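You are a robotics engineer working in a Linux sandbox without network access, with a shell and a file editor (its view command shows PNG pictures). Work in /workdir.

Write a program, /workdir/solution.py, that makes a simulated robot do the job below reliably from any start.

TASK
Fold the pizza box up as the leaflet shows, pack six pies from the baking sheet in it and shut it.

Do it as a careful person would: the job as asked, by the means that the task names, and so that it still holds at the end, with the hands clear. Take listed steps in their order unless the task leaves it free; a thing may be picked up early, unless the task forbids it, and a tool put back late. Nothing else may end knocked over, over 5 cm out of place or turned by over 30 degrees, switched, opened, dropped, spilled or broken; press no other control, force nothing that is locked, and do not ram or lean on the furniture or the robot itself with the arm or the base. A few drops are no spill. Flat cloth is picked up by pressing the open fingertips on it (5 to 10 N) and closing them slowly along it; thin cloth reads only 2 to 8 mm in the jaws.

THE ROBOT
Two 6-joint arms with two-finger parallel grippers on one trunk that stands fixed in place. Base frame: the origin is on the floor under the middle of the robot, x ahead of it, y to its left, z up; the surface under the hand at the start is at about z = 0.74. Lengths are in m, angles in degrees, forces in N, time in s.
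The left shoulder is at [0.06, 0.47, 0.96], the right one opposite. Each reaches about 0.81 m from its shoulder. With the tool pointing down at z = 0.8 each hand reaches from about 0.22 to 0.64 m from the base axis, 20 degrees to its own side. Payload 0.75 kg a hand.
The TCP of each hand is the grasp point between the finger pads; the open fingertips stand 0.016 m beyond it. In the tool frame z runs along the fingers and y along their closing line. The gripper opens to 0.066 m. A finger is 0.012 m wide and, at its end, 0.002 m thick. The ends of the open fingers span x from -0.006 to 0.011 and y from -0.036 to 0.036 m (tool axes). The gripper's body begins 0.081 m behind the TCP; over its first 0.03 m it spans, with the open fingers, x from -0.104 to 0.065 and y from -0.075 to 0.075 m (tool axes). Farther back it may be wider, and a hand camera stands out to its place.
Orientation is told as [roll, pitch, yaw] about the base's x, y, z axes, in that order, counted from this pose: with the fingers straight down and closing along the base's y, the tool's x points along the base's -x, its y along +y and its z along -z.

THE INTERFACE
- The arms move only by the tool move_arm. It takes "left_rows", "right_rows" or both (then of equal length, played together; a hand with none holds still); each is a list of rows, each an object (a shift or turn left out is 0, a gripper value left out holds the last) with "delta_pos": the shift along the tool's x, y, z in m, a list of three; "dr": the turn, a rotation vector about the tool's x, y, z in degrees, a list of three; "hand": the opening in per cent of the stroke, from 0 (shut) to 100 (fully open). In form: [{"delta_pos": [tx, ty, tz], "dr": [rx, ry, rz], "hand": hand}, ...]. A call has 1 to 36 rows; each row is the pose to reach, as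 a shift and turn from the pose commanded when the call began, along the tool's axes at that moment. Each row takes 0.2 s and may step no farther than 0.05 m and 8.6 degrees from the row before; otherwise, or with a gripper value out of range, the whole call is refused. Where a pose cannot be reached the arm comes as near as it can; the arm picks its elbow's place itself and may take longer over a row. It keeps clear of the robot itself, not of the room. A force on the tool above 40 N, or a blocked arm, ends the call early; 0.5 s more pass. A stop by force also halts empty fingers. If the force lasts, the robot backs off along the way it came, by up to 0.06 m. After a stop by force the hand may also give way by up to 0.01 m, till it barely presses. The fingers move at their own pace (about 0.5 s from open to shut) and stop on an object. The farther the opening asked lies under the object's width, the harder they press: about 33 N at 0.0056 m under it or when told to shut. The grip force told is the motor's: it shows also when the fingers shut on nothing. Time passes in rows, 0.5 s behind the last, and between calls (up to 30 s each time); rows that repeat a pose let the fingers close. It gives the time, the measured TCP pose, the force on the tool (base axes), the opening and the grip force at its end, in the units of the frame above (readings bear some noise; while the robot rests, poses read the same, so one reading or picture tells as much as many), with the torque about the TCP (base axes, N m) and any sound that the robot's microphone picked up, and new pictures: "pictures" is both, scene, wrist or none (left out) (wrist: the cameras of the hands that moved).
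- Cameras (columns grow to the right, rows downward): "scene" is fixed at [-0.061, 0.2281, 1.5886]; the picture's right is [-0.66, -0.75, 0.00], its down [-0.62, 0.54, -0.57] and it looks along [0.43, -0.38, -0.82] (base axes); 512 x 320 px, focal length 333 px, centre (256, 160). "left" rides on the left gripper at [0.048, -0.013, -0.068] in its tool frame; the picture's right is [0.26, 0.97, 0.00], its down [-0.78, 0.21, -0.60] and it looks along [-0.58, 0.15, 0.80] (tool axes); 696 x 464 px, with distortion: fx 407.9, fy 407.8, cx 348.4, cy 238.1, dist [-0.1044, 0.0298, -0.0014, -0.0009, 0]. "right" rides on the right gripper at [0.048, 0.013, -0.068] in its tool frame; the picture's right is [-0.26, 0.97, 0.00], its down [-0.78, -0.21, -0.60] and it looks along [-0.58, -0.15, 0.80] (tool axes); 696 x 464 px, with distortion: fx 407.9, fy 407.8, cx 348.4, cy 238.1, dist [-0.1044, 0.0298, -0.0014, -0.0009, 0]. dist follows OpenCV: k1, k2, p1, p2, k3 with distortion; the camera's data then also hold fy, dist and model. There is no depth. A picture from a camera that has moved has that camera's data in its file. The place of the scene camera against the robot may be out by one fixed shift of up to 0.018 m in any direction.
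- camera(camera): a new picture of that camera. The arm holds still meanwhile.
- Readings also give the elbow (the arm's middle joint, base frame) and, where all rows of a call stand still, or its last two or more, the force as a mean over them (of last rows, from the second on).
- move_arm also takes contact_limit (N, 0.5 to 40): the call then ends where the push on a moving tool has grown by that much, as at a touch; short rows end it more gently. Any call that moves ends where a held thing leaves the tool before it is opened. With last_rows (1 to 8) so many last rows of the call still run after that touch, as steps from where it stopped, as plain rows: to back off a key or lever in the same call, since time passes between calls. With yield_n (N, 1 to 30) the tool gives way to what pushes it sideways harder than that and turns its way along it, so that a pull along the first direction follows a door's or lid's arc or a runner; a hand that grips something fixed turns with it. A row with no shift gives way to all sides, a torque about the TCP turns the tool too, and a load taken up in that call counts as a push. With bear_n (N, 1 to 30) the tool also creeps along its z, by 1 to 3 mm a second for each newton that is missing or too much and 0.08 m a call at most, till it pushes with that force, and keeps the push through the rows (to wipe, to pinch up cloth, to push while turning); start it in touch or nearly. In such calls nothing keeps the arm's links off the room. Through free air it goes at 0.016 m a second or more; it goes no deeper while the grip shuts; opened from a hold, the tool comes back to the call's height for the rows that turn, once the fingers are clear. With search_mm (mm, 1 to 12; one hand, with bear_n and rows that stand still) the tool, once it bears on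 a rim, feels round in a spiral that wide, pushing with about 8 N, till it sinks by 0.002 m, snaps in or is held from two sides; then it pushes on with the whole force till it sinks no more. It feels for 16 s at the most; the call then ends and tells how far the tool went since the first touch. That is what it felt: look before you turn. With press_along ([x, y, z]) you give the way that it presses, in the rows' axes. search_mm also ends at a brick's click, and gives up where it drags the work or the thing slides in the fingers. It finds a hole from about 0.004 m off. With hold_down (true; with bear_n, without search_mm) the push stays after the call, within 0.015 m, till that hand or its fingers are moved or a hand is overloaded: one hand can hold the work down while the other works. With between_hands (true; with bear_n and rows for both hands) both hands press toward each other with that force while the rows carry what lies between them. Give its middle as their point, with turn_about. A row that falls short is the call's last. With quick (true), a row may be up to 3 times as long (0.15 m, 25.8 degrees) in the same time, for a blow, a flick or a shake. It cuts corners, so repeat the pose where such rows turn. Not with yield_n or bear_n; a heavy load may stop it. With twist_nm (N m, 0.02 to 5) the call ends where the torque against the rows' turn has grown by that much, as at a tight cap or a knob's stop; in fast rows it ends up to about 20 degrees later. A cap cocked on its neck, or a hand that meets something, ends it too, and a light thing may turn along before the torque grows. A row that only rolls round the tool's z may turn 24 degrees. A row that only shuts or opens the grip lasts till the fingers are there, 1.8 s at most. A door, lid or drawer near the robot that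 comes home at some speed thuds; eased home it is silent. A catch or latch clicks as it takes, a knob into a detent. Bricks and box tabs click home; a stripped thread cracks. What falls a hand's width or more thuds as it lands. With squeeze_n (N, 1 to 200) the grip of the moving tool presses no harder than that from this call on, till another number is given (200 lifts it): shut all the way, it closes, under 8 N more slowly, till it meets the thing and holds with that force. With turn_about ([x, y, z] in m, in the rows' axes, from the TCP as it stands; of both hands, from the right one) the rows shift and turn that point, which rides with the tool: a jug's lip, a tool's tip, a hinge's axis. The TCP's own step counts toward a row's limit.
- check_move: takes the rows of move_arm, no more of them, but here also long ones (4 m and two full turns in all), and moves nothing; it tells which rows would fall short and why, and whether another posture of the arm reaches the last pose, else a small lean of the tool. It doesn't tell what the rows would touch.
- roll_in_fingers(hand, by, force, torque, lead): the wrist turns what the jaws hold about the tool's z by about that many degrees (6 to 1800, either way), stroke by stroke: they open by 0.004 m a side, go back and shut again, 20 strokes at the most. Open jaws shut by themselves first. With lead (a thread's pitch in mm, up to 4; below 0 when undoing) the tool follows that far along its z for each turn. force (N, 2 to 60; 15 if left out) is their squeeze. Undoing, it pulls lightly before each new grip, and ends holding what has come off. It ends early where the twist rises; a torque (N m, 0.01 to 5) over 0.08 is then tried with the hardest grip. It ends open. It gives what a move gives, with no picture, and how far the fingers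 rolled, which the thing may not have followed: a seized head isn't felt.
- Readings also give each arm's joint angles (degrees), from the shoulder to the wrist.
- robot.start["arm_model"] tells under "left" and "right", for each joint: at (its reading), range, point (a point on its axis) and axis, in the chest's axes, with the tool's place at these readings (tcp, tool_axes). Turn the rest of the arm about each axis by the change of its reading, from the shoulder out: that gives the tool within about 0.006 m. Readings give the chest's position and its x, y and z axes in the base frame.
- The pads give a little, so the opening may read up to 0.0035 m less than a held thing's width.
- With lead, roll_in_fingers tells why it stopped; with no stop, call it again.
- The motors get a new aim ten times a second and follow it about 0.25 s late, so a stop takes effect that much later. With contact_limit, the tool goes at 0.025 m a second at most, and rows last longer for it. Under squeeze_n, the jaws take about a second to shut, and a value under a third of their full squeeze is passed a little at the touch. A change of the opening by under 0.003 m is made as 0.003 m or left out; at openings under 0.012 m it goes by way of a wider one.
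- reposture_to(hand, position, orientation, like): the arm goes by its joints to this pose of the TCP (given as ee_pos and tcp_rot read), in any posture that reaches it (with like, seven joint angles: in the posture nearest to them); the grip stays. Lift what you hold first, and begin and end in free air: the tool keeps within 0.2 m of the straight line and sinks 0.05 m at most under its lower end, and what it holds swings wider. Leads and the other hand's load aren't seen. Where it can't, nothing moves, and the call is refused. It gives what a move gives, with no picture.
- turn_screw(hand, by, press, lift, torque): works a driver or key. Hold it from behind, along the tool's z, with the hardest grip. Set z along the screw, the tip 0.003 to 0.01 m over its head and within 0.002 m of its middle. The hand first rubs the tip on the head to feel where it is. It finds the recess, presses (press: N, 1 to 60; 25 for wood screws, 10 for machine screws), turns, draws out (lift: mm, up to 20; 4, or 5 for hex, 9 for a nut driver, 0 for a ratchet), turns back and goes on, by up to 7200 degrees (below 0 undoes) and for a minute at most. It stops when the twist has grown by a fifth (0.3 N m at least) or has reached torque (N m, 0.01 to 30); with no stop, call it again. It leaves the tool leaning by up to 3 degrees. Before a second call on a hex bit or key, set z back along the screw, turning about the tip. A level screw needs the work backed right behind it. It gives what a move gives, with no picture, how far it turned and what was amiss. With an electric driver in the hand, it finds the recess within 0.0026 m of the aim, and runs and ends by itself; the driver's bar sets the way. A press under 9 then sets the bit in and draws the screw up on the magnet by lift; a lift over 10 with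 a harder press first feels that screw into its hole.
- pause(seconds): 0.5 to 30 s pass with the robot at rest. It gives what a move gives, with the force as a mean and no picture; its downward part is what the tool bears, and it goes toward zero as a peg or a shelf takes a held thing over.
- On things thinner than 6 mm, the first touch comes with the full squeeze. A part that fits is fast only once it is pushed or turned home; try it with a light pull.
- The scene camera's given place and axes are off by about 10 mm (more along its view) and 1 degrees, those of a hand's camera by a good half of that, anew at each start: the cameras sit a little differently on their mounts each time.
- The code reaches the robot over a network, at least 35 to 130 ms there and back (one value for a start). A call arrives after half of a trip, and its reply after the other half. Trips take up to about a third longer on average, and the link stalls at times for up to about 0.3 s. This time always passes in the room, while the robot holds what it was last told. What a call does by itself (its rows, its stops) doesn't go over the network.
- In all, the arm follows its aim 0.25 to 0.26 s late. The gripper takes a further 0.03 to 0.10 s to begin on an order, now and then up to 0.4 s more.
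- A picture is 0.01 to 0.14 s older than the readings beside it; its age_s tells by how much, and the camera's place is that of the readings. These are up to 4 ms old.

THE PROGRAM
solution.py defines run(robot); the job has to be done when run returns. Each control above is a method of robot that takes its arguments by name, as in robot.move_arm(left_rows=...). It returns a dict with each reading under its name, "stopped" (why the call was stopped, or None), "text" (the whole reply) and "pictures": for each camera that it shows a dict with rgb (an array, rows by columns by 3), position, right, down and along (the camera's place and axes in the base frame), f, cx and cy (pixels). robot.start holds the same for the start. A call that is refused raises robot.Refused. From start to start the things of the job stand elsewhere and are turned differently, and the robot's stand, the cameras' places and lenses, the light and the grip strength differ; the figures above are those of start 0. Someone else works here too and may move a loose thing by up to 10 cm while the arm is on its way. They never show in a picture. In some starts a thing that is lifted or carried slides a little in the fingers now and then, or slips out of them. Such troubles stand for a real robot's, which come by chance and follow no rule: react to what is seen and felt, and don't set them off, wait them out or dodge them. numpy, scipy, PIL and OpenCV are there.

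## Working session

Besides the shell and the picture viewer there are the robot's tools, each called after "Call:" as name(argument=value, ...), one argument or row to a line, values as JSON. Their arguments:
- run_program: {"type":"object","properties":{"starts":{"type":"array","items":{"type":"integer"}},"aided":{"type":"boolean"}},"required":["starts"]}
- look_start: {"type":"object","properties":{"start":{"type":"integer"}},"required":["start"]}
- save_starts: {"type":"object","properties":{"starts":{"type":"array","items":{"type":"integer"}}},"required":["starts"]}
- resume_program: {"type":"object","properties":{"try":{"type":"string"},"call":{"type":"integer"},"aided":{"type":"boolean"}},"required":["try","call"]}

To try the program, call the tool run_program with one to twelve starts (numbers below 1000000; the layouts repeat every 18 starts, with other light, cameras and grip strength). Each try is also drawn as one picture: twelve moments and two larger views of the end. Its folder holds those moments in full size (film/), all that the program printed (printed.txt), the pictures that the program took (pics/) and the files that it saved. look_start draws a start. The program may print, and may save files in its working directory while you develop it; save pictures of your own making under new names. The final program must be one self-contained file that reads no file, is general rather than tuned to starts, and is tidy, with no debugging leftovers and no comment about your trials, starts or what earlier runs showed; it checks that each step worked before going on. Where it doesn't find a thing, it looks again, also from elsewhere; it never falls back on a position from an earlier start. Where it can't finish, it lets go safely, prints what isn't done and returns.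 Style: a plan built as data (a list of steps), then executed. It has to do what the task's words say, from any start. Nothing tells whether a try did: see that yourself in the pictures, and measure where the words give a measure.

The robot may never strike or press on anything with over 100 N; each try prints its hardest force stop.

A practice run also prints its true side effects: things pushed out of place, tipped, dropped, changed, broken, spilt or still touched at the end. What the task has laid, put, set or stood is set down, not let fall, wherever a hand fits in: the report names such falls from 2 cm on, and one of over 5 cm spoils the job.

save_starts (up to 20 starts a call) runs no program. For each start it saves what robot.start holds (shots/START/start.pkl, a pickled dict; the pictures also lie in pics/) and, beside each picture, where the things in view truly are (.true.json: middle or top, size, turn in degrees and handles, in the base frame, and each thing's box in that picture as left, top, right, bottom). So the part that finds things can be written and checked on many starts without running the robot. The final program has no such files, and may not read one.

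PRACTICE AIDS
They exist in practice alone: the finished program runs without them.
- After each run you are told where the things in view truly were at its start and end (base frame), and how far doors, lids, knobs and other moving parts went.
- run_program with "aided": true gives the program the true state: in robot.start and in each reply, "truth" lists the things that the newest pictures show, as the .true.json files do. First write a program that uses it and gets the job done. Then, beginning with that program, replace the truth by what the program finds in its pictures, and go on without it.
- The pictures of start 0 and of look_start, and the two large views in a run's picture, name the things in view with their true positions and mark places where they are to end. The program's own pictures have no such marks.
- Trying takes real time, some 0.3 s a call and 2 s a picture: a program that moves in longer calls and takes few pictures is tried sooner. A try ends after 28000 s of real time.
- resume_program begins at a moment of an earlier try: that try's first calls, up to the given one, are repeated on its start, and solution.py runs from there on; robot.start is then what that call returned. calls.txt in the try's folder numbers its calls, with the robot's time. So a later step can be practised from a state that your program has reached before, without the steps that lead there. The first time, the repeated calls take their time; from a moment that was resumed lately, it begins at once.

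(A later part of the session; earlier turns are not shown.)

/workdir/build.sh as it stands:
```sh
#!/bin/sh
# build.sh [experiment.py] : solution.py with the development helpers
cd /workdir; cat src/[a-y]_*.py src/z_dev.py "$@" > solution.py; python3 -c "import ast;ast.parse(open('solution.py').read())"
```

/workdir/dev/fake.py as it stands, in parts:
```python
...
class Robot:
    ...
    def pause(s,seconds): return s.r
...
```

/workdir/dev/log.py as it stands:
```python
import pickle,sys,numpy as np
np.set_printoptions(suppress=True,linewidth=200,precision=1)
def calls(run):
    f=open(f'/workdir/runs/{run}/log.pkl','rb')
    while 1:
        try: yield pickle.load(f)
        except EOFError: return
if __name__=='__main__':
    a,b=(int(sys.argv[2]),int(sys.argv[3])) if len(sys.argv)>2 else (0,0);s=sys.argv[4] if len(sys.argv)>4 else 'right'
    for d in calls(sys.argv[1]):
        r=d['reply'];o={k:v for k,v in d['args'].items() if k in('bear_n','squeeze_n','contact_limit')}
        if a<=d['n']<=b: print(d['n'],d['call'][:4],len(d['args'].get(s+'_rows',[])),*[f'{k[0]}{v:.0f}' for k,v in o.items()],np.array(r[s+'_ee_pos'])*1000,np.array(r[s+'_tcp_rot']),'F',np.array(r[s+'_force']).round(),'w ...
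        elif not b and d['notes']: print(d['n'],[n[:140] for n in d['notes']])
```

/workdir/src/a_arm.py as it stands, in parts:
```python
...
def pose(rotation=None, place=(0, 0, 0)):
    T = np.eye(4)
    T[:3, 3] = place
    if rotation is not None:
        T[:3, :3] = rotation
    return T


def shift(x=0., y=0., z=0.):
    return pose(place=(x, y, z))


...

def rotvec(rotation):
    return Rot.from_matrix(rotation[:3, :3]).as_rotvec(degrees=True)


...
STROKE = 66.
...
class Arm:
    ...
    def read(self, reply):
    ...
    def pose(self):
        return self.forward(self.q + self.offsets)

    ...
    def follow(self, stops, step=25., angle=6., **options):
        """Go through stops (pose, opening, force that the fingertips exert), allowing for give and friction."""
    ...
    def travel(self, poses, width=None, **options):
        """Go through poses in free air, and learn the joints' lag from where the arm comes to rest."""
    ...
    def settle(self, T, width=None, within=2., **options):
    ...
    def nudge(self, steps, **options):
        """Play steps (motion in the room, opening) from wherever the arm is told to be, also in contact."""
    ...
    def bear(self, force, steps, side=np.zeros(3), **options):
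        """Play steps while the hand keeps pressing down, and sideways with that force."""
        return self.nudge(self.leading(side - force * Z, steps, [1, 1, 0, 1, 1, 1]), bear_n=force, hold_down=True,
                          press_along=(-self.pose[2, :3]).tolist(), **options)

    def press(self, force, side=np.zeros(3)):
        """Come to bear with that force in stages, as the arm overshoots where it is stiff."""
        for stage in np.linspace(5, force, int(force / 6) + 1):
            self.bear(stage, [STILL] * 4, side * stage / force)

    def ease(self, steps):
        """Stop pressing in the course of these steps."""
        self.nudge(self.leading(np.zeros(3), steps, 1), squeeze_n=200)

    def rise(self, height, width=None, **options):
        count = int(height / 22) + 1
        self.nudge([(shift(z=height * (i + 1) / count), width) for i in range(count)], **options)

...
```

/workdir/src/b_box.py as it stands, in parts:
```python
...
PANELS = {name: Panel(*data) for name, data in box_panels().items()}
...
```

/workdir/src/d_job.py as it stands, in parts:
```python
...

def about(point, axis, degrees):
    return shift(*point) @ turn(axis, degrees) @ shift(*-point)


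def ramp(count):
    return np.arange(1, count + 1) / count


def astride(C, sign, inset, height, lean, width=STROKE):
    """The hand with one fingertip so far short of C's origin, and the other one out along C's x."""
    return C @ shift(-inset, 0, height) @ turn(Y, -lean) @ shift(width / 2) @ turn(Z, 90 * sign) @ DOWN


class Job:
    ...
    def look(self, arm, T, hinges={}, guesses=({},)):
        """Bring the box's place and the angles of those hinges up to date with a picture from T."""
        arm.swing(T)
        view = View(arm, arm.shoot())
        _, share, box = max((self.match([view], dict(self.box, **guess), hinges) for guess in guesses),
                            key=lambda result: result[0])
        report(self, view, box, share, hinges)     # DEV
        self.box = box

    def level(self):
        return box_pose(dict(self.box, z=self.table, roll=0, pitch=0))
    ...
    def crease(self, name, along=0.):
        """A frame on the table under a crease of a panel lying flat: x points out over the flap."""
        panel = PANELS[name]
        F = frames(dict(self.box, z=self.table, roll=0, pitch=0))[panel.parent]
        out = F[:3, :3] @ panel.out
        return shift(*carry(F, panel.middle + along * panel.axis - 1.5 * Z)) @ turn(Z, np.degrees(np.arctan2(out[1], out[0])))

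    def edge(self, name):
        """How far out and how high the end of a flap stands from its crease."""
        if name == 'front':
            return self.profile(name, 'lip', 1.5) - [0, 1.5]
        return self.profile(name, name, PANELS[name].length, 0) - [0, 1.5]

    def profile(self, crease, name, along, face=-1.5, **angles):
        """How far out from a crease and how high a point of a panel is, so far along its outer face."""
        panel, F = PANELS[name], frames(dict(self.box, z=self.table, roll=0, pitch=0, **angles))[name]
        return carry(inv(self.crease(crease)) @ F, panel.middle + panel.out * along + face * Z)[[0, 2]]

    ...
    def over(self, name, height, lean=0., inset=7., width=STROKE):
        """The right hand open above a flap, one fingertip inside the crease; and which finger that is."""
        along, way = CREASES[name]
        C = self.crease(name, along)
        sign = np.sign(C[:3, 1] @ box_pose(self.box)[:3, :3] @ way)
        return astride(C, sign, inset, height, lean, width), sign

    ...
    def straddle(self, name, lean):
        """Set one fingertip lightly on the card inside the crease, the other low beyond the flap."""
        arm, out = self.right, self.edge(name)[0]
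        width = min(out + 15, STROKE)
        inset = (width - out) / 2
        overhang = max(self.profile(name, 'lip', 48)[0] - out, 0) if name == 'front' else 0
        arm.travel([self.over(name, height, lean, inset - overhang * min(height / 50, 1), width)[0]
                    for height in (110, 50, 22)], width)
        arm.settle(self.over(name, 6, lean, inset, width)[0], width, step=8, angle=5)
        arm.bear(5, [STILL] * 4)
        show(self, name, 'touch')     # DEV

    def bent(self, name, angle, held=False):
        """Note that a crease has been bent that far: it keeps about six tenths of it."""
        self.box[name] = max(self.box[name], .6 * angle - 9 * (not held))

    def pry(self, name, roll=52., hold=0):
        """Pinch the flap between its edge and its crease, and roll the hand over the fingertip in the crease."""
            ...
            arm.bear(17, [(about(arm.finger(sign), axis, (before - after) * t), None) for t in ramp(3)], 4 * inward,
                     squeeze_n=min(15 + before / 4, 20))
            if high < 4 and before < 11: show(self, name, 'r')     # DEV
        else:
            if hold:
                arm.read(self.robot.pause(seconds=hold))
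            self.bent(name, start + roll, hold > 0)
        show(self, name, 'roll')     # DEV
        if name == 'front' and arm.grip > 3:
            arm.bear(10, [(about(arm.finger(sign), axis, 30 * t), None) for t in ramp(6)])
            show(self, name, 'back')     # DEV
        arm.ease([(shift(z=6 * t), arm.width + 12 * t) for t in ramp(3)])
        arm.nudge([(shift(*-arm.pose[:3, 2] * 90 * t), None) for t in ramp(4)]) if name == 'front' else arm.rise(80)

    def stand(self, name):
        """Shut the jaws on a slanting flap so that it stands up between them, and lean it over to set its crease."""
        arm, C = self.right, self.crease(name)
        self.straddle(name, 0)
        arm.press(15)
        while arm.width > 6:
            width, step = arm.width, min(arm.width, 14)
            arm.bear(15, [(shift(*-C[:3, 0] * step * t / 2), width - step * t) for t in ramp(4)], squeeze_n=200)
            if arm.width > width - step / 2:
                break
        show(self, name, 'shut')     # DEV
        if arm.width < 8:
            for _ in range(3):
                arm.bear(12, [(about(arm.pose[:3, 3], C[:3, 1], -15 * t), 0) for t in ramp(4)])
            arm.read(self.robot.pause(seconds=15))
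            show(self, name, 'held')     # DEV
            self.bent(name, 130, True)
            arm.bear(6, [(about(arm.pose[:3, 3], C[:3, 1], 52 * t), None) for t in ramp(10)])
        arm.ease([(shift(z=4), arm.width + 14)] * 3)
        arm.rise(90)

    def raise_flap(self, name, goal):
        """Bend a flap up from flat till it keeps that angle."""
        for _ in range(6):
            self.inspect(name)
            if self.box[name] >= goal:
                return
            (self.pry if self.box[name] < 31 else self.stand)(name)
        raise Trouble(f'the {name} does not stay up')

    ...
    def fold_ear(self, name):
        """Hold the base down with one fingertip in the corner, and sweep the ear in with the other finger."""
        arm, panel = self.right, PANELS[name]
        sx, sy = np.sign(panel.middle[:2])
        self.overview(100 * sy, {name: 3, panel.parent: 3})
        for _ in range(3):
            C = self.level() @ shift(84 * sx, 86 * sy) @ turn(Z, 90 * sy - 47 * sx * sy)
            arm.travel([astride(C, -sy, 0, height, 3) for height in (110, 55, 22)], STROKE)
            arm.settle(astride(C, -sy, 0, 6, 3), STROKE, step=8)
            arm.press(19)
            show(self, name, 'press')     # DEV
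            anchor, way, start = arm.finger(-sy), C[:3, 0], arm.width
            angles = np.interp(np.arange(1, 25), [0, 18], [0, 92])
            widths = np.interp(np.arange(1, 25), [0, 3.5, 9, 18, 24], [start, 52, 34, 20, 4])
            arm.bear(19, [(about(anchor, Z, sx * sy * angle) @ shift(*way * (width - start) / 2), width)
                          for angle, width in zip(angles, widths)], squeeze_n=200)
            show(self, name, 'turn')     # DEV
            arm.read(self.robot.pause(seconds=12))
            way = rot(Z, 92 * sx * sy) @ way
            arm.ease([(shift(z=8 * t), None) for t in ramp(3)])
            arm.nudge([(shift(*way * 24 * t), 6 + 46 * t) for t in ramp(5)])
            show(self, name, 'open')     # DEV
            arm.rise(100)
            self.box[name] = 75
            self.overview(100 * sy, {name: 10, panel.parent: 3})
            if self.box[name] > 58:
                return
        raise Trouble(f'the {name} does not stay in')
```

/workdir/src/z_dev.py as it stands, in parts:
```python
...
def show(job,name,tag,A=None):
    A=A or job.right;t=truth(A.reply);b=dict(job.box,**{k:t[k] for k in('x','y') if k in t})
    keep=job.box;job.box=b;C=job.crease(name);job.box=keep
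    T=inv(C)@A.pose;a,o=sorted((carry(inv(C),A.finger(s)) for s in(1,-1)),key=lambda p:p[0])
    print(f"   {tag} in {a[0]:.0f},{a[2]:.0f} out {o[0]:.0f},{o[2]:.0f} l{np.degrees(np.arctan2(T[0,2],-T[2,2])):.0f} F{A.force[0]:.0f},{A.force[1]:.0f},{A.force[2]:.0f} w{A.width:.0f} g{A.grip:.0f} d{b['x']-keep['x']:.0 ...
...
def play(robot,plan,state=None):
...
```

Call:
resume_program(
  try="027_start0",
  call=307,
  aided=true,
)

```text
start 0: the program ran to its end; ended at 809 s after 108 calls; force stops 0; side effects: none; picture: runs/029_start0/film.png
truly, at the start (base frame, m): pizza box middle [0.368, -0.277, 0.741], turned 178.0 degrees; pie middle [0.316, 0.184, 0.755], turned -74.0 degrees; pizza box inside top [0.368, -0.279, 0.743], turned 178.0 degrees; pie middle [0.413, 0.118, 0.755], turned 138.0 degrees; pie middle [0.479, 0.215, 0.755], turned -148.0 degrees; pie middle [0.331, 0.102, 0.755], turned 175.0 degrees; pie middle [0.494, 0.134, 0.755], turned 101.0 degrees; pie middle [0.397, 0.2, 0.755], turned -111.0 degrees; baking sheet middle [0.405, 0.159, 0.744], turned 101.0 degrees; pizza box front wall middle [0.373, -0.145, 0.741], turned to -0.0 degrees (shut 90.0, open 0.0); pizza box wall top middle [0.374, -0.116, 0.741], turned to -0.0 degrees (shut 90.0, open 0.0); pizza box right front ear middle [0.246, -0.14, 0.741], turned to -0.0 degrees (shut 90.0, open 0.0); pizza box inner wall middle [0.375, -0.088, 0.741], turned to 0.0 degrees (shut 90.0, open 0.0); pizza box right side middle [0.241, -0.273, 0.741], turned to 0.0 degrees (shut 90.0, open 0.0); pizza box left front ear middle [0.5, -0.149, 0.741], turned to -0.0 degrees (shut 90.0, open 0.0); pizza box left side middle [0.495, -0.281, 0.741], turned to 0.0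 degrees (shut 90.0, open 0.0)
truly, at the end (base frame, m): pizza box middle [0.429, -0.273, 0.742], turned -171.0 degrees; pie middle [0.316, 0.184, 0.755], turned -74.0 degrees; pizza box inside top [0.429, -0.274, 0.743], turned -171.0 degrees; pie middle [0.413, 0.118, 0.755], turned 138.0 degrees; pie middle [0.479, 0.215, 0.755], turned -148.0 degrees; pie middle [0.331, 0.102, 0.755], turned 175.0 degrees; pie middle [0.494, 0.134, 0.755], turned 101.0 degrees; pie middle [0.397, 0.2, 0.755], turned -111.0 degrees; pizza box inner wall middle [0.407, -0.143, 0.807], turned to 65.3 degrees (shut 90.0, open 0.0); pizza box wall top middle [0.406, -0.132, 0.783], turned to 7.7 degrees (shut 90.0, open 0.0); pizza box right front ear middle [0.33, -0.177, 0.774], turned to 76.2 degrees (shut 90.0, open 0.0); pizza box left front ear middle [0.494, -0.148, 0.775], turned to 70.9 degrees (shut 90.0, open 0.0); pizza box right side middle [0.321, -0.29, 0.766], turned to 72.8 degrees (shut 90.0, open 0.0); pizza box left side middle [0.538, -0.255, 0.765], turned to 69.1 degrees (shut 90.0, open 0.0); pizza box right back ear middle [0.365, -0.397, 0.774], turned to 71.6 degrees (shut 90.0, open 0.0); pizza box left back ear middle [0.532, -0.372, 0.775], turned to 66.2 degrees (shut 90.0, open 0.0)
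truly, parts that move: pizza box front wall turns from 90 (shut) to 0 (open) degrees: -0 at the start, -0 to 85.6 on the way, 48.5 at the end; pizza box wall top turns from 90 (shut) to 0 (open) degrees: -0 at the start, -0 to 14.5 on the way, 7.7 at the end; pizza box right front ear turns from 90 (shut) to 0 (open) degrees: -0 at the start, -0.4 to 130.9 on the way, 76.2 at the end; pizza box inner wall turns from 90 (shut) to 0 (open) degrees: 0 at the start, 0 to 86.4 on the way, 65.3 at the end; pizza box right side turns from 90 (shut) to 0 (open) degrees: 0 at the start, 0 to 78.4 on the way, 72.8 at the end; pizza box left front ear turns from 90 (shut) to 0 (open) degrees: -0 at the start, -0.1 to 119.2 on the way, 70.9 at the end; pizza box left side turns from 90 (shut) to 0 (open) degrees: 0 at the start, 0 to 75.6 on the way, 69.1 at the end; pizza box right lid wing turns from 90 (shut) to 0 (open) degrees: 21.7 at the start, 21.7 to 21.7 on the way, 21.7 at the end
5/74.6
== fold_ear near back ear @ 338
 look4 sh0.68 ov0.97 at 428,-289,16 err[-0.9  2.5  1.2  0.3] near back ear=1/-0.2 near side=76/74.6
   press in -21,-24 out 24,-20 l2 F-0,0,20 w66 g0 d1,-3,-0 a-0.2 
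   turn in -15,-23 out -11,-23 l2 F3,-3,20 w5 g4 d-4,-4,1 t1 a122.1 
   open in -6,-21 out 31,-19 l2 F-3,-1,1 w52 g0 d-23,8,7 a72.4 
 look5 sh0.67 ov0.98 at 407,-278,23 err[ 1.9  3.  -0.4 -0. ] near back ear=67/72.4 near side=73/72.8
== fold_ear far back ear @ 353
 look6 sh0.66 ov0.98 at 407,-278,23 err[ 1.5  3.3  0.1 -0. ] far back ear=-0/-0.0 far side=72/68.9
   press in -20,-23 out 25,-19 l2 F-3,-2,20 w66 g0 d-2,-3,0 a-0.0 
   turn in -2,-23 out 2,-22 l4 F-2,-1,1 w5 g0 d11,19,-11 a116.9 : the held thing left the tool
   open in 4,-23 out 42,-19 l4 F8,3,-2 w52 g0 d16,32,-15 a66.8 
 look7 sh0.73 ov0.98 at 424,-243,9 err[ 0.9  3.1 -1.1  0.8] far back ear=67/66.7 far side=69/68.6
== w @ 372
== frontlook @ 372
 look8 sh0.70 ov0.95 at 424,-243,9 err[ 1.5  2.8 -1.4  0.5] front=1/0.0 top=-2/6.2 lip=76/69.8
== pry front 52 15 @ 374
   touch in 1,3 out 66,-0 l-3 F-2,-1,12 w66 g0 d-1,-4,-1 a0.0 top=6.5 lip=70.2 
   span in 5,3 out 63,-0 l-3 F4,8,8 w58 g1 d-1,-4,-1 a0.2 top=7.2 lip=72.5 
   seat in 5,3 out 64,-0 l-3 F3,7,16 w59 g2 d-1,-5,-1 a0.2 top=7.2 lip=72.4 
   close in 7,3 out 61,-0 l-3 F3,9,16 w54 g11 d-1,-5,-1 a-0.0 top=7.8 lip=81.3 
   r in 7,3 out 61,3 l0 F4,11,18 w54 g14 d-1,-5,-1 a3.0 top=10.2 lip=82.2 
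   r in 7,3 out 61,9 l6 F5,11,18 w54 g14 d-1,-5,-1 a8.6 top=10.9 lip=82.2 
   r in 7,4 out 59,16 l13 F5,10,18 w54 g16 d-1,-5,-1 a15.0 top=12.8 lip=82.2 
   roll in 4,6 out 41,44 l47 F-3,4,18 w53 g18 d-1,-5,-1 a48.6 top=14.5 lip=86.4 
   back in 26,11 out 58,22 l18 F-2,2,11 w34 g11 d-0,-9,0 a19.6 top=13.1 lip=83.0 
== frontlook @ 393
 look9 sh0.84 ov0.93 at 428,-263,10 err[ 1.5  1.2 -0.6  1.4] front=22/16.3 top=-5/None lip=76/70.8
== pry front 52 15 @ 395
   touch in -4,3 out 61,2 l-1 F-3,-3,13 w66 g0 d-2,-1,-1 a16.3 top=None lip=70.8 
   span in 3,3 out 57,2 l-1 F0,5,5 w54 g2 d-2,-1,-1 a16.7 top=None lip=70.8 
   seat in 4,3 out 57,2 l-1 F3,6,15 w54 g3 d-2,-2,-1 a16.5 top=None lip=70.8 
   close in 3,3 out 57,2 l-1 F3,5,18 w53 g12 d-2,-2,-1 a16.5 top=None lip=70.8 
   roll in 4,29 out 19,46 l49 F-5,-2,21 w23 g10 d-1,-1,-1 a85.6 top=None lip=65.3 
   back in 15,27 out 34,34 l21 F0,3,9 w21 g7 d-1,-1,-1 a62.8 top=None lip=65.3 
== frontlook @ 413
 look10 sh0.83 ov0.94 at 429,-270,9 err[ 0.2  3.3 -0.8  0.1] front=51/48.5 top=-5/7.7 lip=75/65.3
== end @ 415
```

```bash
cd /workdir; head -14 runs/029_start0/printed.txt; python3 dev/log.py 029_start0 309 320;python3 dev/log.py 029_start0 362 368; python3 dev/log.py 029_start0 402 411
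```

```text
== fold_ear far front ear @ 307
 look0 sh0.67 ov0.97 at 410,-267,4 err[2.5 3.8 0.7 0.7] far front ear=2/-0.1 far side=81/75.6
   press in -14,-24 out 30,-21 l2 F-0,-0,18 w65 g0 d-3,-4,-1 a-0.1 
   turn in -8,-24 out -3,-24 l2 F-5,-3,20 w7 g23 d3,-9,2 a117.3 
   open in -4,-24 out 34,-21 l2 F9,4,2 w53 g1 d24,-19,12 a74.4 
 look1 sh0.74 ov0.97 at 436,-283,17 err[ 3.5  2.8 -0.   0.6] far front ear=69/70.9 far side=71/68.9
== fold_ear near front ear @ 323
 look2 sh0.67 ov0.98 at 434,-283,17 err[1.3 3.1 0.8 0.6] near front ear=-0/-0.4 near side=78/78.4
   press in -15,-24 out 29,-21 l2 F1,2,22 w66 g0 d-1,-3,-1 a-0.4 
   turn in -15,-24 out -11,-24 l2 F1,1,2 w5 g2 d-2,-4,-1 a127.0 : the held thing left the tool
   open in -12,-16 out 26,-13 l2 F-4,-3,2 w53 g0 d-5,-9,-1 a76.4 
 look3 sh0.63 ov0.98 at 430,-289,16 err[0.7 3.2 0.2 0.2] near front ear=75/76.4 near side=75/74.6
== fold_ear near back ear @ 338
 look4 sh0.68 ov0.97 at 428,-289,16 err[-0.9  2.5  1.2  0.3] near back ear=1/-0.2 near side=76/74.6
309 move 1 s200 [ 311.3 -210.7  921.2] [-2.1  0.1  6.1] F [-2. -3. -1.] w65.9 g0 
310 move 14 [ 511.9 -159.4  777.4] [  1.6  -1.1 -40.5] F [0. 0. 2.] w65.9 g0 
311 move 2 [ 512.3 -159.8  761.6] [  1.9  -1.3 -40.5] F [1. 0. 2.] w65.9 g0 
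312 move 1 [ 513.5 -159.   764.3] [  1.9  -1.4 -41.1] F [-5. -3.  0.] w65.9 g0 
313 move 4 b5 [ 513.  -158.6  760.5] [  2.2  -1.5 -40.9] F [-2. -2.  3.] w65.9 g0 
314 move 4 b10 [ 513.1 -158.7  760.3] [  2.   -1.5 -41. ] F [-6. -3. 12.] w65.9 g0 
315 move 4 b14 [ 513.1 -158.8  760.2] [  2.   -1.6 -41. ] F [ 3.  1. 15.] w65.9 g0 
316 move 4 b19 [ 512.9 -159.   760.3] [  2.   -1.5 -41. ] F [-0. -0. 18.] w65.2 g0 
317 move 24 b19 s200 [ 488.2 -175.1  758.5] [ 2.   0.8 48.6] F [-5. -3. 20.] w6.8 g23 
318 paus 0 [ 489.3 -175.7  758.4] [ 2.   1.  48.7] F [-2. -1. 21.] w5.8 g12 
319 move 3 s200 [ 488.7 -175.6  760.7] [ 2.1  1.4 51.1] F [-2. -1. -0.] w5.0 g1 ['stopped in row 3 (right hand): the held thing left the tool; the commanded pose is now the measured one']
320 move 5 [ 476.2 -166.5  759.9] [ 1.9  1.5 50.8] F [9. 4. 2.] w52.6 g1 
362 move 4 b5 [ 548.6 -334.   762.6] [-3.6  1.3 72.9] F [1. 0. 0.] w65.9 g0 
363 move 4 b10 [ 549.4 -333.5  760.7] [-3.9  0.9 72.7] F [-2. -1. 17.] w65.9 g0 
364 move 4 b14 [ 549.2 -333.5  760.8] [-3.9  0.8 72.7] F [-1.  2. 13.] w65.9 g0 
365 move 4 b19 [ 549.2 -333.6  760.7] [-3.8  0.8 72.6] F [-3. -2. 20.] w65.5 g0 
366 move 24 b19 s200 [ 522.2 -331.5  759.4] [ -5.6  -1.3 -16.6] F [-2. -1.  1.] w5.0 g0 ['stopped in row 24 (right hand): the held thing left the tool; the commanded pose is now the measured one']
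367 paus 0 [ 522.4 -332.2  759.8] [ -5.6  -1.2 -16.8] F [-1. -1.  0.] w5.0 g0 
368 move 3 s200 [ 520.3 -333.5  759.7] [ -6.1  -0.8 -17. ] F [ 3.  1. -0.] w4.3 g1 
402 move 5 b17 s14 [ 408.5 -132.1  758.1] [-2.8 -0.6 13.4] F [ 3.  5. 18.] w53.3 g12 
403 move 3 b17 s15 [ 408.2 -133.3  759.5] [ 0.9 -0.6 13.4] F [ 4.  7. 20.] w52.9 g15 
404 move 3 b17 s16 [ 408.  -135.   761.7] [ 6.5 -0.2 13.7] F [ 4.  7. 19.] w52.9 g14 
405 move 3 b17 s18 [ 407.3 -137.2  764.2] [13.8 -0.1 14. ] F [ 2.  6. 19.] w52.2 g17 
406 move 3 b17 s19 [ 407.1 -140.   766.2] [20.8 -0.1 14.3] F [ 2.  4. 20.] w52.2 g18 
407 move 3 b17 s20 [ 406.6 -143.   768.3] [28.6 -0.3 14.5] F [-1.  3. 19.] w51.8 g19 
408 move 3 b17 s20 [ 406.6 -147.7  771.1] [38.8 -0.6 14.9] F [-5.  2. 20.] w51.1 g18 
409 move 3 b17 s20 [ 407.2 -152.9  775.6] [49.1 -0.9 15.2] F [-7. -3. 27.] w43.9 g16 
410 paus 0 [ 409.7 -159.3  786.3] [48.9 -0.4 14.2] F [-5. -2. 21.] w23.0 g10 
411 move 6 b10 [ 409.3 -141.8  783.8] [19.4 -1.  12.8] F [0. 3. 9.] w20.9 g7 
```

View /workdir/runs/029_start0/film/11_809s.png

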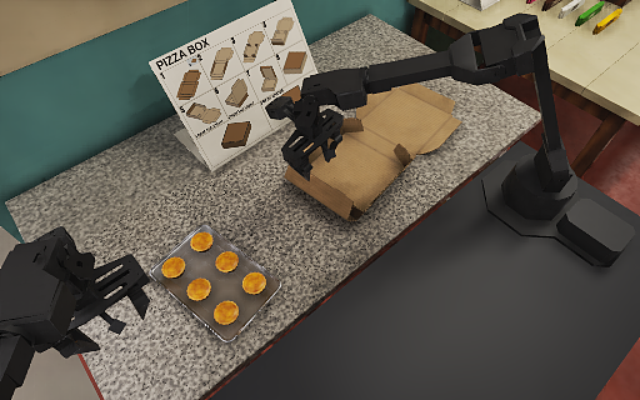

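```bash
cd /workdir; cat >> src/d_job.py <<'E'

    def roll_over(self):
        """Press the inner wall over the ears with one fingertip, then pinch the double wall till its tabs click."""
        arm, C, sign = self.right, self.crease('front'), self.over('front', 0)[1]
        start = np.array([self.box[k] for k in ('front', 'top', 'lip')])

        def finger(angles, lift=0., width=56., lean=0.):
            out, high = self.profile('front', 'lip', 36, **dict(zip(('front', 'top', 'lip'), angles)))
            return astride(C, sign, -out - 1, high + lift, lean, width)

        arm.travel([finger(start, 40)], 56)
        arm.settle(finger(start, 10), 56)
        push = C[:3, :3] @ [-5, 0, -14]
        before = start
        for after in ([80, 25, 85], [92, 55, 85]):
            for ts in ramp(6).reshape(3, 2):
                arm.follow([(finger(before + (after - before) * t), 56, push) for t in ts], step=4)
                show(self, 'front', 'press')     # DEV
            before = np.array(after)
        for angles, width in (([92, 55, 85], 36), ([92, 70, 85], 26), ([92, 80, 87], 17), ([92, 88, 90], 8), ([92, 88, 90], 0)):
            arm.follow([(finger(angles, 0, max(width, 9), 3), width, -12 * Z)] * 3, step=4, squeeze_n=200)
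            show(self, 'front', 'pinch')     # DEV
        arm.nudge([(shift(), 40)] * 4)
        show(self, 'front', 'open')     # DEV
        arm.rise(90)
E
cat > exp/e1.py <<'E'
def frontlook(job):
    job.look(job.right, job.over('front',150)[0], {'front':5,'top':4,'lip':5})
def run(robot):
    global VERBOSE
    VERBOSE=100
    WATCH[:]=['top','lip','far side','far front ear']
    def w(job): job.box.update(front=49,top=7,lip=66)
    play(robot,[(w,),('roll_over',),('overview',100,{})],'/workdir/runs/029_start0/state415.pkl')
E
./build.sh exp/e1.py; cd dev; python3 fake.py
```

```text
== w @ 415
== roll_over @ 415
== overview 100 {} @ 434
== end @ 435
```

Call:
resume_program(
  try="029_start0",
  call=415,
  aided=true,
)

```text
start 0: the program ran to its end; ended at 837 s after 17 calls; force stops 7, the hardest at 55 N; side effects: none; picture: runs/030_start0/film.png
truly, at the start (base frame, m): pizza box middle [0.368, -0.277, 0.741], turned 178.0 degrees; pie middle [0.316, 0.184, 0.755], turned -74.0 degrees; pizza box inside top [0.368, -0.279, 0.743], turned 178.0 degrees; pie middle [0.413, 0.118, 0.755], turned 138.0 degrees; pie middle [0.479, 0.215, 0.755], turned -148.0 degrees; pie middle [0.331, 0.102, 0.755], turned 175.0 degrees; pie middle [0.494, 0.134, 0.755], turned 101.0 degrees; pie middle [0.397, 0.2, 0.755], turned -111.0 degrees; baking sheet middle [0.405, 0.159, 0.744], turned 101.0 degrees; pizza box front wall middle [0.373, -0.145, 0.741], turned to -0.0 degrees (shut 90.0, open 0.0); pizza box wall top middle [0.374, -0.116, 0.741], turned to -0.0 degrees (shut 90.0, open 0.0); pizza box right front ear middle [0.246, -0.14, 0.741], turned to -0.0 degrees (shut 90.0, open 0.0); pizza box inner wall middle [0.375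, -0.088, 0.741], turned to 0.0 degrees (shut 90.0, open 0.0); pizza box right side middle [0.241, -0.273, 0.741], turned to 0.0 degrees (shut 90.0, open 0.0); pizza box left front ear middle [0.5, -0.149, 0.741], turned to -0.0 degrees (shut 90.0, open 0.0); pizza box left side middle [0.495, -0.281, 0.741], turned to 0.0 degrees (shut 90.0, open 0.0)
truly, at the end (base frame, m): pizza box middle [0.448, -0.363, 0.742], turned -166.0 degrees; pie middle [0.316, 0.184, 0.755], turned -74.0 degrees; pizza box inside top [0.448, -0.365, 0.743], turned -166.0 degrees; pie middle [0.413, 0.118, 0.755], turned 138.0 degrees; pie middle [0.479, 0.215, 0.755], turned -148.0 degrees; pie middle [0.331, 0.102, 0.755], turned 175.0 degrees; pie middle [0.494, 0.134, 0.755], turned 101.0 degrees; pie middle [0.397, 0.2, 0.755], turned -111.0 degrees; pizza box inner wall middle [0.416, -0.232, 0.803], turned to 71.1 degrees (shut 90.0, open 0.0); pizza box right front ear middle [0.346, -0.275, 0.772], turned to 77.8 degrees (shut 90.0, open 0.0); pizza box wall top middle [0.413, -0.221, 0.779], turned to 7.7 degrees (shut 90.0, open 0.0); pizza box front wall middle [0.418, -0.241, 0.759], turned to 43.1 degrees (shut 90.0, open 0.0); pizza box right side middle [0.345, -0.388, 0.767], turned to 79.6 degrees (shut 90.0, open 0.0); pizza box left side middle [0.553, -0.338, 0.766], turned to 76.2 degrees (shut 90.0, open 0.0); pizza box right back ear middle [0.397, -0.491, 0.771], turned to 71.0 degrees (shut 90.0, open 0.0); baking sheet middle [0.405, 0.159, 0.744], turned 101.0 degrees
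truly, parts that move: pizza box front wall turns from 90 (shut) to 0 (open) degrees: -0 at the start, -0 to 93 on the way, 43.1 at the end; pizza box wall top turns from 90 (shut) to 0 (open) degrees: -0 at the start, -0 to 12.3 on the way, 7.7 at the end; pizza box right front ear turns from 90 (shut) to 0 (open) degrees: -0 at the start, -0.4 to 132.1 on the way, 77.8 at the end; pizza box inner wall turns from 90 (shut) to 0 (open) degrees: 0 at the start, 0 to 89.8 on the way, 71.1 at the end; pizza box right side turns from 90 (shut) to 0 (open) degrees: 0 at the start, 0 to 84.9 on the way, 79.6 at the end; pizza box left front ear turns from 90 (shut) to 0 (open) degrees: -0 at the start, -0.1 to 140.1 on the way, 80.2 at the end; pizza box left side turns from 90 (shut) to 0 (open) degrees: 0 at the start, 0 to 86.7 on the way, 76.2 at the end; pizza box right lid wing turns from 90 (shut) to 0 (open) degrees: 21.7 at the start, 21.7 to 21.7 on the way, 21.7 at the end
== w @ 415
== roll_over @ 415
   press in -5,68 out 51,67 l-2 F3,5,10 w56 g0 d-1,-3,-0 a60.0 top=9.3 lip=88.6 far side=69.7 far front ear=85.1 
   press in -27,62 out 29,60 l-2 F-0,-0,14 w56 g1 d-1,-3,-0 a79.7 top=9.3 lip=87.5 far side=73.7 far front ear=115.9 
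   press in -40,53 out 17,52 l-2 F-4,-3,32 w57 g2 d-1,-3,-0 a93.0 top=9.9 lip=86.8 far side=85.1 far front ear=140.1 
   # 421 stopped in row 4 (right hand): the force on the tool passed its limit at 46 N (the readings are from
   press in -40,54 out 17,52 l-2 F-4,-3,5 w56 g1 d-1,-3,-0 a92.5 top=10.7 lip=86.3 far side=85.1 far front ear=139.6  the force on the tool passed 
   # 422 stopped in row 6 (right hand): the force on the tool passed its limit at 44 N (the readings are from
   press in -40,54 out 17,52 l-2 F-3,-2,4 w56 g0 d-1,-3,-0 a92.5 top=11.0 lip=86.2 far side=85.6 far front ear=139.9  the force on the tool passed 
   # 423 stopped in row 6 (right hand): the force on the tool passed its limit at 41 N (the readings are from
   press in -39,54 out 17,52 l-1 F1,2,3 w56 g0 d3,-1,-0 a92.3 top=11.0 lip=86.5 far side=85.6 far front ear=139.5  the force on the tool passed 
   # 424 stopped in row 6 (right hand): the force on the tool passed its limit at 55 N (the readings are from
   pinch in -36,54 out 1,55 l2 F-4,-2,4 w38 g7 d3,3,-0 a91.8 top=10.8 lip=87.7 far side=86.7 far front ear=139.7  the force on the tool passed 
   # 425 stopped in row 6 (right hand): the force on the tool passed its limit at 54 N (the readings are from
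   pinch in -26,56 out 4,57 l2 F-5,-2,5 w30 g2 d3,1,-0 a89.1 top=12.3 lip=87.5 far side=85.1 far front ear=133.2  the force on the tool passed 
   # 426 stopped in row 6 (right hand): the force on the tool passed its limit at 53 N (the readings are from
   pinch in -14,58 out 3,59 l3 F-2,-1,3 w17 g2 d3,-1,-1 a88.8 top=11.6 lip=88.1 far side=84.1 far front ear=127.7  the force on the tool passed 
   # 427 stopped in row 6 (right hand): the force on the tool passed its limit at 43 N (the readings are from
   pinch in 1,60 out 10,61 l4 F-1,-0,1 w9 g0 d3,-2,-0 a78.6 top=10.8 lip=89.8 far side=79.1 far front ear=100.9  the force on the tool passed 
   pinch in 80,11 out 80,11 l3 F-0,0,1 w0 g26 d19,-87,4 a43.2 top=7.7 lip=71.1 far side=76.2 far front ear=80.2 
   open in 65,9 out 105,11 l3 F0,1,3 w40 g0 d19,-92,5 a43.1 top=7.7 lip=71.1 far side=76.2 far front ear=80.2 
== overview 100 {} @ 430
 look0 sh0.76 ov0.95 at 454,-357,14 err[ 6.4  5.7 -6.5 -0.3]
== end @ 432
```

```bash
cd /workdir
python3 - <<'E'
s=open('src/d_job.py').read()
a=s.index('    def stand(self');b=s.index('    def raise_flap')
s=s[:a]+'''    def overbend(self, name, angle):
        """Hold the card down well inside the crease, and push the flap over to that angle with the other finger."""
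        arm, C, sign = self.right, self.crease(name), self.over(name, 0)[1]
        out, lean = self.edge(name)[0], 42
        inset = min(STROKE - out - 5, .68 * PANELS[name].length)
        width = min(inset + out + 8, STROKE)
        arm.travel([self.over(name, height, 0, inset, width)[0] for height in (100, 60, 22)], width)
        arm.settle(self.over(name, 6, 2, inset, width)[0], width, step=8)
        arm.press(17)
        show(self, name, 'press')     # DEV
        slant = np.radians(180 - angle)
        last = (inset * np.sin(slant) + 1.5 - 1.5 * np.cos(slant)) / np.sin(slant + np.radians(lean))
        arm.pivot(17, sign, -C[:3, 1], 10, inset + 6)
        show(self, name, 'up')     # DEV
        arm.pivot(17, sign, -C[:3, 1], lean - 12)
        show(self, name, 'lean')     # DEV
        arm.pivot(17, sign, Z, 0, last)
        show(self, name, 'over')     # DEV
        arm.read(self.robot.pause(seconds=12))
        show(self, name, 'held')     # DEV
        self.bent(name, angle, True)
        arm.pivot(17, sign, Z, 0, inset + 12)
        show(self, name, 'open')     # DEV
        arm.pivot(17, sign, C[:3, 1], lean - 8)
        show(self, name, 'back')     # DEV
        arm.ease([(shift(z=8 * t), None) for t in ramp(3)])
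        arm.rise(90)

'''+s[b:]
s=s.replace("(self.pry if self.box[name] < 31 else self.stand)(name)","self.pry(name) if self.box[name] < 31 else self.overbend(name, goal / .6 + 10)")
a=s.index("            anchor, way, start = arm.finger(-sy)");b=s.index("            arm.rise(100)\n            self.box[name] = 75")
s=s[:a]+'''            for angle, width in ((17, 52), (30, 34), (45, 20), (0, 8)):
                arm.pivot(19, -sy, sx * sy * Z, angle, width)
                show(self, name, 'turn')     # DEV
            arm.read(self.robot.pause(seconds=10))
            arm.pivot(19, -sy, Z, 0, 50)
            show(self, name, 'open')     # DEV
            arm.ease([(shift(z=8 * t), None) for t in ramp(3)])
'''+s[b:]
s=s.replace('''        if name == 'front' and arm.grip > 3:
            arm.bear(10, [(about(arm.finger(sign), axis, 30 * t), None) for t in ramp(6)])
            show(self, name, 'back')     # DEV
        arm.ease([(shift(z=6 * t), arm.width + 12 * t) for t in ramp(3)])
        arm.nudge([(shift(*-arm.pose[:3, 2] * 90 * t), None) for t in ramp(4)]) if name == 'front' else arm.rise(80)
''','''        arm.ease([(shift(z=6 * t), arm.width + 12 * t) for t in ramp(3)])
        arm.rise(100)
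''')
s=s.replace('''        overhang = max(self.profile(name, 'lip', 48)[0] - out, 0) if name == 'front' else 0
        arm.travel([self.over(name, height, lean, inset - overhang * min(height / 50, 1), width)[0]
                    for height in (110, 50, 22)], width)
        arm.settle(self.over(name, 6, lean, inset, width)[0], width, step=8, angle=5)
''','''        if name == 'front':     # come down clear of the inner wall, then draw the box along by it
            clear = max(self.profile(name, 'lip', 48)[0] - out, 0) + 3
            arm.travel([self.over(name, height, lean, inset - clear, width)[0] for height in (120, 60, 25)], width)
            inset += 6
        else:
            arm.travel([self.over(name, height, lean, inset, width)[0] for height in (70, 22)], width)
        arm.settle(self.over(name, 6 + 3 * (name == 'front'), lean, inset, width)[0], width, step=8, angle=5)
''')
a=s.index('def about(');b=s.index('def astride')
defs=s[a:b];s=s[:a]+s[b:]
s=s.replace("        self.box = box\n\n    def level","        self.box = dict(box, **{name: max(box[name], 0.) for name in hinges})\n\n    def level")
open('src/d_job.py','w').write(s)
s=open('src/a_arm.py').read()
s=s.replace("def rotvec(",defs+"def rotvec(",1)
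s=s.replace('''    def ease(self, steps):''','''    def pivot(self, force, sign, axis, degrees, width=None):
        """Keep one fingertip pressed on its spot while the hand turns about it and the jaws go to a width."""
        tip, way, change = self.finger(sign), -sign * self.pose[:3, 1], 0 if width is None else width - self.width
        steps = [(about(tip, axis, degrees * t) @ shift(*way * change * t / 2), width and self.width + change * t)
                 for t in ramp(int(max(abs(degrees) / 5, abs(change) / 3.2)) + 1)]
        return self.bear(force, steps + steps[-1:], squeeze_n=200)

    def ease(self, steps):''')
open('src/a_arm.py','w').write(s)
E
cat > exp/e1.py <<'E'
def run(robot):
    WATCH[:]=[]
    def w(job): WATCH[:]=['far side']
    def w2(job): WATCH[:]=['near side']
    play(robot,[('inspect','far side'),('overbend','far side',150),('inspect','near side'),('overbend','near side',150),(w,),('fold_ear','far front ear'),(w2,),('fold_ear','near front ear'),('fold_ear','near back ear'),(w,),('fold_ear','far back ear')],'/workdir/runs/027_start0/state307.pkl')
E
./build.sh exp/e1.py; cd dev; python3 fake.py
```

```text
== inspect far side @ 307
== overbend far side 150 @ 308
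!! jump right [ 23.   27.  119.4 -45.8  12.8 -30.6] [ 23.7  26.5 122.7 -78.9  10.7   2.9]
!! jump right [ 23.7  26.5 122.7 -78.9  10.7   2.9] [  24.4   26.5  125.7 -112.5   12.9   37.1]
!! jump right [  24.8   26.3  128.1 -129.9   16.3   54.9] [  24.    26.1  124.8 -102.7   11.1   27.2]
!! jump right [  24.    26.1  124.8 -102.7   11.1   27.2] [ 23.2  26.4 121.2 -59.8  10.7 -16.2]
!! jump right [ 23.2  26.4 121.2 -59.8  10.7 -16.2] [ 22.4  27.2 117.3 -30.9  15.2 -45.6]
== inspect near side @ 321
== overbend near side 150 @ 322
== w @ 336
== fold_ear far front ear @ 336
== w2 @ 352
== fold_ear near front ear @ 352
== fold_ear near back ear @ 368
== w @ 384
== fold_ear far back ear @ 384
== end @ 400
```

```bash
cd /workdir; sed -i 's|abs(degrees) / 5, abs(change) / 3.2|abs(degrees) / 3.5, abs(change) / 3.2|' src/a_arm.py; ./build.sh exp/e1.py
```

```text
(no output)
```

Call:
resume_program(
  try="027_start0",
  call=307,
  aided=true,
)

```text
start 0: the program ran to its end; ended at 803 s after 105 calls; force stops 0; side effects: none; picture: runs/031_start0/film.png
truly, at the start (base frame, m): pizza box middle [0.368, -0.277, 0.741], turned 178.0 degrees; pie middle [0.316, 0.184, 0.755], turned -74.0 degrees; pizza box inside top [0.368, -0.279, 0.743], turned 178.0 degrees; pie middle [0.413, 0.118, 0.755], turned 138.0 degrees; pie middle [0.479, 0.215, 0.755], turned -148.0 degrees; pie middle [0.331, 0.102, 0.755], turned 175.0 degrees; pie middle [0.494, 0.134, 0.755], turned 101.0 degrees; pie middle [0.397, 0.2, 0.755], turned -111.0 degrees; baking sheet middle [0.405, 0.159, 0.744], turned 101.0 degrees; pizza box front wall middle [0.373, -0.145, 0.741], turned to -0.0 degrees (shut 90.0, open 0.0); pizza box wall top middle [0.374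, -0.116, 0.741], turned to -0.0 degrees (shut 90.0, open 0.0); pizza box right front ear middle [0.246, -0.14, 0.741], turned to -0.0 degrees (shut 90.0, open 0.0); pizza box inner wall middle [0.375, -0.088, 0.741], turned to 0.0 degrees (shut 90.0, open 0.0); pizza box right side middle [0.241, -0.273, 0.741], turned to 0.0 degrees (shut 90.0, open 0.0); pizza box left front ear middle [0.5, -0.149, 0.741], turned to -0.0 degrees (shut 90.0, open 0.0); pizza box left side middle [0.495, -0.281, 0.741], turned to 0.0 degrees (shut 90.0, open 0.0)
truly, at the end (base frame, m): pizza box middle [0.357, -0.262, 0.742], turned 180.0 degrees; pie middle [0.316, 0.184, 0.755], turned -74.0 degrees; pizza box inside top [0.357, -0.264, 0.743], turned 180.0 degrees; pie middle [0.413, 0.118, 0.755], turned 138.0 degrees; pie middle [0.479, 0.215, 0.755], turned -148.0 degrees; pie middle [0.331, 0.102, 0.755], turned 175.0 degrees; pie middle [0.494, 0.134, 0.755], turned 101.0 degrees; pie middle [0.397, 0.2, 0.755], turned -111.0 degrees; pizza box right back ear middle [0.265, -0.381, 0.775], turned to 56.8 degrees (shut 90.0, open 0.0); pizza box right side middle [0.244, -0.262, 0.765], turned to 64.4 degrees (shut 90.0, open 0.0); pizza box back wall middle [0.356, -0.395, 0.742], turned to 0.1 degrees (shut 90.0, open 0.0); pizza box left back ear middle [0.44, -0.375, 0.774], turned to 71.4 degrees (shut 90.0, open 0.0); pizza box right front ear middle [0.268, -0.146, 0.776], turned to 64.2 degrees (shut 90.0, open 0.0); pizza box right lid wing middle [0.24, -0.525, 0.749], turned to 21.5 degrees (shut 90.0, open 0.0); pizza box left side middle [0.466, -0.263, 0.766], turned to 71.7 degrees (shut 90.0, open 0.0); pizza box lid middle [0.356, -0.522, 0.742], turned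 to -0.1 degrees (shut 90.0, open 0.0)
truly, parts that move: pizza box front wall turns from 90 (shut) to 0 (open) degrees: -0 at the start, -0.7 to 0.8 on the way, -0.7 at the end; pizza box wall top turns from 90 (shut) to 0 (open) degrees: -0 at the start, -0 to 6.2 on the way, 6.1 at the end; pizza box right front ear turns from 90 (shut) to 0 (open) degrees: -0 at the start, -1.2 to 123.3 on the way, 64.2 at the end; pizza box inner wall turns from 90 (shut) to 0 (open) degrees: 0 at the start, 0 to 69.9 on the way, 69.6 at the end; pizza box right side turns from 90 (shut) to 0 (open) degrees: 0 at the start, 0 to 132.2 on the way, 64.4 at the end; pizza box left front ear turns from 90 (shut) to 0 (open) degrees: -0 at the start, -3.5 to 117.8 on the way, 68.3 at the end; pizza box left side turns from 90 (shut) to 0 (open) degrees: 0 at the start, 0 to 135.6 on the way, 71.7 at the end; pizza box right lid wing turns from 90 (shut) to 0 (open) degrees: 21.7 at the start, 21.5 to 21.7 on the way, 21.5 at the end
6.0 
   turn in -15,-24 out -1,-23 l2 F2,3,19 w20 g0 d1,-4,0 a103.0 far side=75.8 
   turn in -15,-24 out -9,-24 l2 F-6,-3,22 w8 g1 d2,-5,1 a117.8 far side=75.7 
   open in -15,-24 out 21,-22 l1 F2,1,20 w50 g0 d3,-5,1 a68.9 far side=75.3 
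 look3 sh0.64 ov0.98 at 405,-273,5 err[ 0.2  3.4  0.8 -0.3] far front ear=69/68.9 far side=76/75.3
== w2 @ 356
== fold_ear near front ear @ 356
 look4 sh0.65 ov0.98 at 405,-273,5 err[-0.   3.4  0.8 -0.4] near front ear=-0/-1.1 near side=90/80.4
   press in -12,-25 out 33,-21 l2 F1,1,21 w66 g0 d0,-3,0 a-1.1 near side=80.4 
   turn in -13,-25 out 31,-22 l3 F-1,-1,22 w52 g0 d0,-2,0 a15.0 near side=89.5 
   turn in -15,-25 out 18,-24 l2 F-0,-3,23 w33 g1 d0,-2,0 a66.6 near side=91.3 
   turn in -18,-25 out -4,-24 l1 F2,-1,21 w20 g2 d0,-2,0 a108.4 near side=79.8 
   turn in -17,-25 out -12,-24 l1 F2,0,18 w8 g2 d0,-2,0 a122.9 near side=77.9 
   open in -18,-25 out 18,-23 l1 F-3,-6,22 w51 g1 d-1,-3,0 a74.6 near side=77.8 
 look5 sh0.59 ov0.91 at 407,-272,5 err[ 1.6  3.2 -0.2  0.3] near front ear=75/64.3 near side=90/69.4
== fold_ear near back ear @ 375
 look6 sh0.34 ov0.96 at 404,-280,4 err[-0.8 -4.7  1.5 -0.7] near back ear=-8/-1.1 near side=88/69.4
   press in -12,-25 out 32,-22 l2 F-2,-1,21 w66 g0 d1,5,1 a-1.1 near side=69.4 
   turn in -11,-24 out 33,-22 l2 F-5,-2,21 w51 g0 d-0,4,1 a13.7 near side=80.9 
   turn in -8,-25 out 26,-23 l3 F-2,-6,25 w35 g0 d-0,4,1 a48.9 near side=88.2 
   turn in -6,-25 out 9,-24 l2 F-0,-4,25 w20 g7 d-3,6,2 a94.0 near side=74.6 
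   turn in -2,-25 out 7,-24 l2 F4,-3,20 w13 g0 d-11,11,6 a101.2 near side=74.4 
   open in -2,-25 out 34,-22 l2 F-4,-1,23 w50 g0 d-13,14,6 a61.5 near side=74.1 
 look7 sh0.63 ov0.99 at 358,-258,1 err[ 1.   2.1 -0.7  0.7] near back ear=75/56.8 near side=88/64.2
== w @ 393
== fold_ear far back ear @ 393
 look8 sh0.64 ov0.97 at 356,-257,1 err[-1.1  2.7 -0.3  0.9] far back ear=1/-0.9 far side=73/75.3
   press in -19,-23 out 26,-20 l2 F-1,-0,20 w66 g0 d1,-3,-1 a-0.9 far side=75.3 
   turn in -19,-23 out 25,-21 l3 F4,1,18 w52 g0 d2,-3,-1 a13.7 far side=85.8 
   turn in -20,-23 out 14,-21 l3 F3,1,21 w34 g1 d2,-3,-1 a65.6 far side=85.4 
   turn in -22,-23 out -8,-22 l2 F-3,2,22 w20 g0 d1,-4,-1 a106.2 far side=72.7 
   turn in -21,-23 out -16,-23 l2 F-7,-1,24 w8 g2 d0,-5,-1 a120.7 far side=71.7 
   open in -22,-23 out 14,-20 l3 F2,1,18 w50 g0 d1,-5,-1 a71.4 far side=71.7 
 look9 sh0.65 ov0.97 at 355,-260,0 err[-2.1  2.1  0.6  0.5] far back ear=73/71.4 far side=70/71.7
== end @ 412
```

```bash
cd /workdir; head -29 runs/031_start0/printed.txt; python3 dev/log.py 031_start0; python3 dev/log.py 031_start0 370 374;  python3 dev/log.py 031_start0 388 392
```

```text
== inspect far side @ 307
 look0 sh0.72 ov0.93 at 409,-270,4 err[2.2 0.6 2.  0.7] far side=76/75.6
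== overbend far side 150 @ 309
   press in -32,3 out 22,5 l2 F2,1,19 w55 g0 d-2,-1,-1 a75.6 
   up in -32,3 out 7,12 l12 F2,2,19 w40 g0 d-2,-1,-1 a89.9 
   lean in -33,4 out -3,30 l42 F-7,-0,27 w40 g0 d-2,-1,-1 a112.6 
   over in -27,4 out -13,16 l42 F4,2,20 w19 g0 d-3,-2,0 a135.6 
   held in -27,4 out -13,16 l42 F3,2,22 w19 g0 d-3,-2,0 a135.6 
   open in -27,4 out 5,33 l42 F1,1,22 w44 g0 d-3,-2,0 a102.2 
   back in -26,3 out 19,9 l8 F-2,-2,23 w45 g0 d-5,-3,0 a79.4 
== inspect near side @ 323
 look1 sh0.53 ov0.98 at 404,-270,4 err[0.2 3.2 2.1 0.2] near side=78/78.4
== overbend near side 150 @ 325
   press in -34,3 out 18,5 l2 F-5,-3,18 w53 g0 d-0,-3,-0 a78.4 
   up in -34,3 out 4,11 l12 F-5,-4,22 w40 g0 d-1,-3,-0 a90.3 
   lean in -35,4 out -6,30 l42 F-2,-4,21 w39 g0 d-1,-3,-0 a113.0 
   over in -31,4 out -16,19 l43 F-0,-0,2 w21 g2 d-1,-3,-0 a132.2  the held thing left the tool;
   held in -28,6 out -14,19 l43 F-1,0,2 w19 g1 d-0,-3,-0 a131.4 
   open in -30,4 out 3,34 l43 F1,2,18 w45 g0 d-0,-3,-0 a101.5 
   back in -30,3 out 15,9 l8 F-4,-1,24 w45 g0 d-0,-3,-0 a80.5 
== w @ 338
== fold_ear far front ear @ 338
 look2 sh0.67 ov0.98 at 403,-270,4 err[-1.2  2.8  0.9 -0.2] far front ear=2/-1.1 far side=80/79.4
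   press in -15,-24 out 30,-21 l2 F9,7,20 w65 g0 d1,-4,0 a-1.1 far side=79.4 
   turn in -15,-24 out 29,-22 l2 F10,8,19 w52 g0 d1,-4,0 a11.5 far side=88.4 
   turn in -15,-24 out 17,-23 l2 F6,6,20 w32 g0 d1,-4,0 a67.8 far side=86.0 
   turn in -15,-24 out -1,-23 l2 F2,3,19 w20 g0 d1,-4,0 a103.0 far side=75.8 
   turn in -15,-24 out -9,-24 l2 F-6,-3,22 w8 g1 d2,-5,1 a117.8 far side=75.7 
   open in -15,-24 out 21,-22 l1 F2,1,20 w50 g0 d3,-5,1 a68.9 far side=75.3 
333 ['stopped in row 8 (right hand): the held thing left the tool; the commanded pose is now the measured one']
370 paus 0 [ 323.3 -198.1  758.8] [  1.   -1.2 -37.6] F [ 2. -2. 19.] w7.6 g1 
371 move 15 b19 s200 [ 335.5 -183.6  759.2] [  1.1  -1.3 -37.6] F [-3. -6. 22.] w50.8 g1 
372 move 3 s200 [ 331.5 -178.7  759.7] [  0.8  -1.  -37.4] F [-1. -0. -4.] w50.0 g0 
373 move 5 [ 331.5 -179.3  857.2] [  0.6  -1.  -37.4] F [ 2. -0. -4.] w50.0 g0 
374 repo 0 [ 309.2 -213.9  917.4] [-2.1  0.4  7.3] F [ 5.  5. -1.] w50.0 g0 
388 paus 0 [ 331.3 -376.7  759. ] [-3.   0.9 51.4] F [ 3. -2. 23.] w7.9 g2 
389 move 15 b19 s200 [ 343.8 -387.9  759.9] [-2.8  1.3 52. ] F [-4. -1. 23.] w49.7 g0 
390 move 3 s200 [ 342.1 -387.8  761.9] [-2.3  1.8 52.5] F [ 1. -0. -5.] w49.7 g0 
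391 move 5 [ 341.9 -387.   859.4] [-2.3  2.  52.3] F [ 1.  0. -5.] w49.7 g0 
392 repo 0 [ 314.2 -362.8  917.1] [-2.1  1.6  7. ] F [ 2.  1. -3.] w49.7 g0 
```

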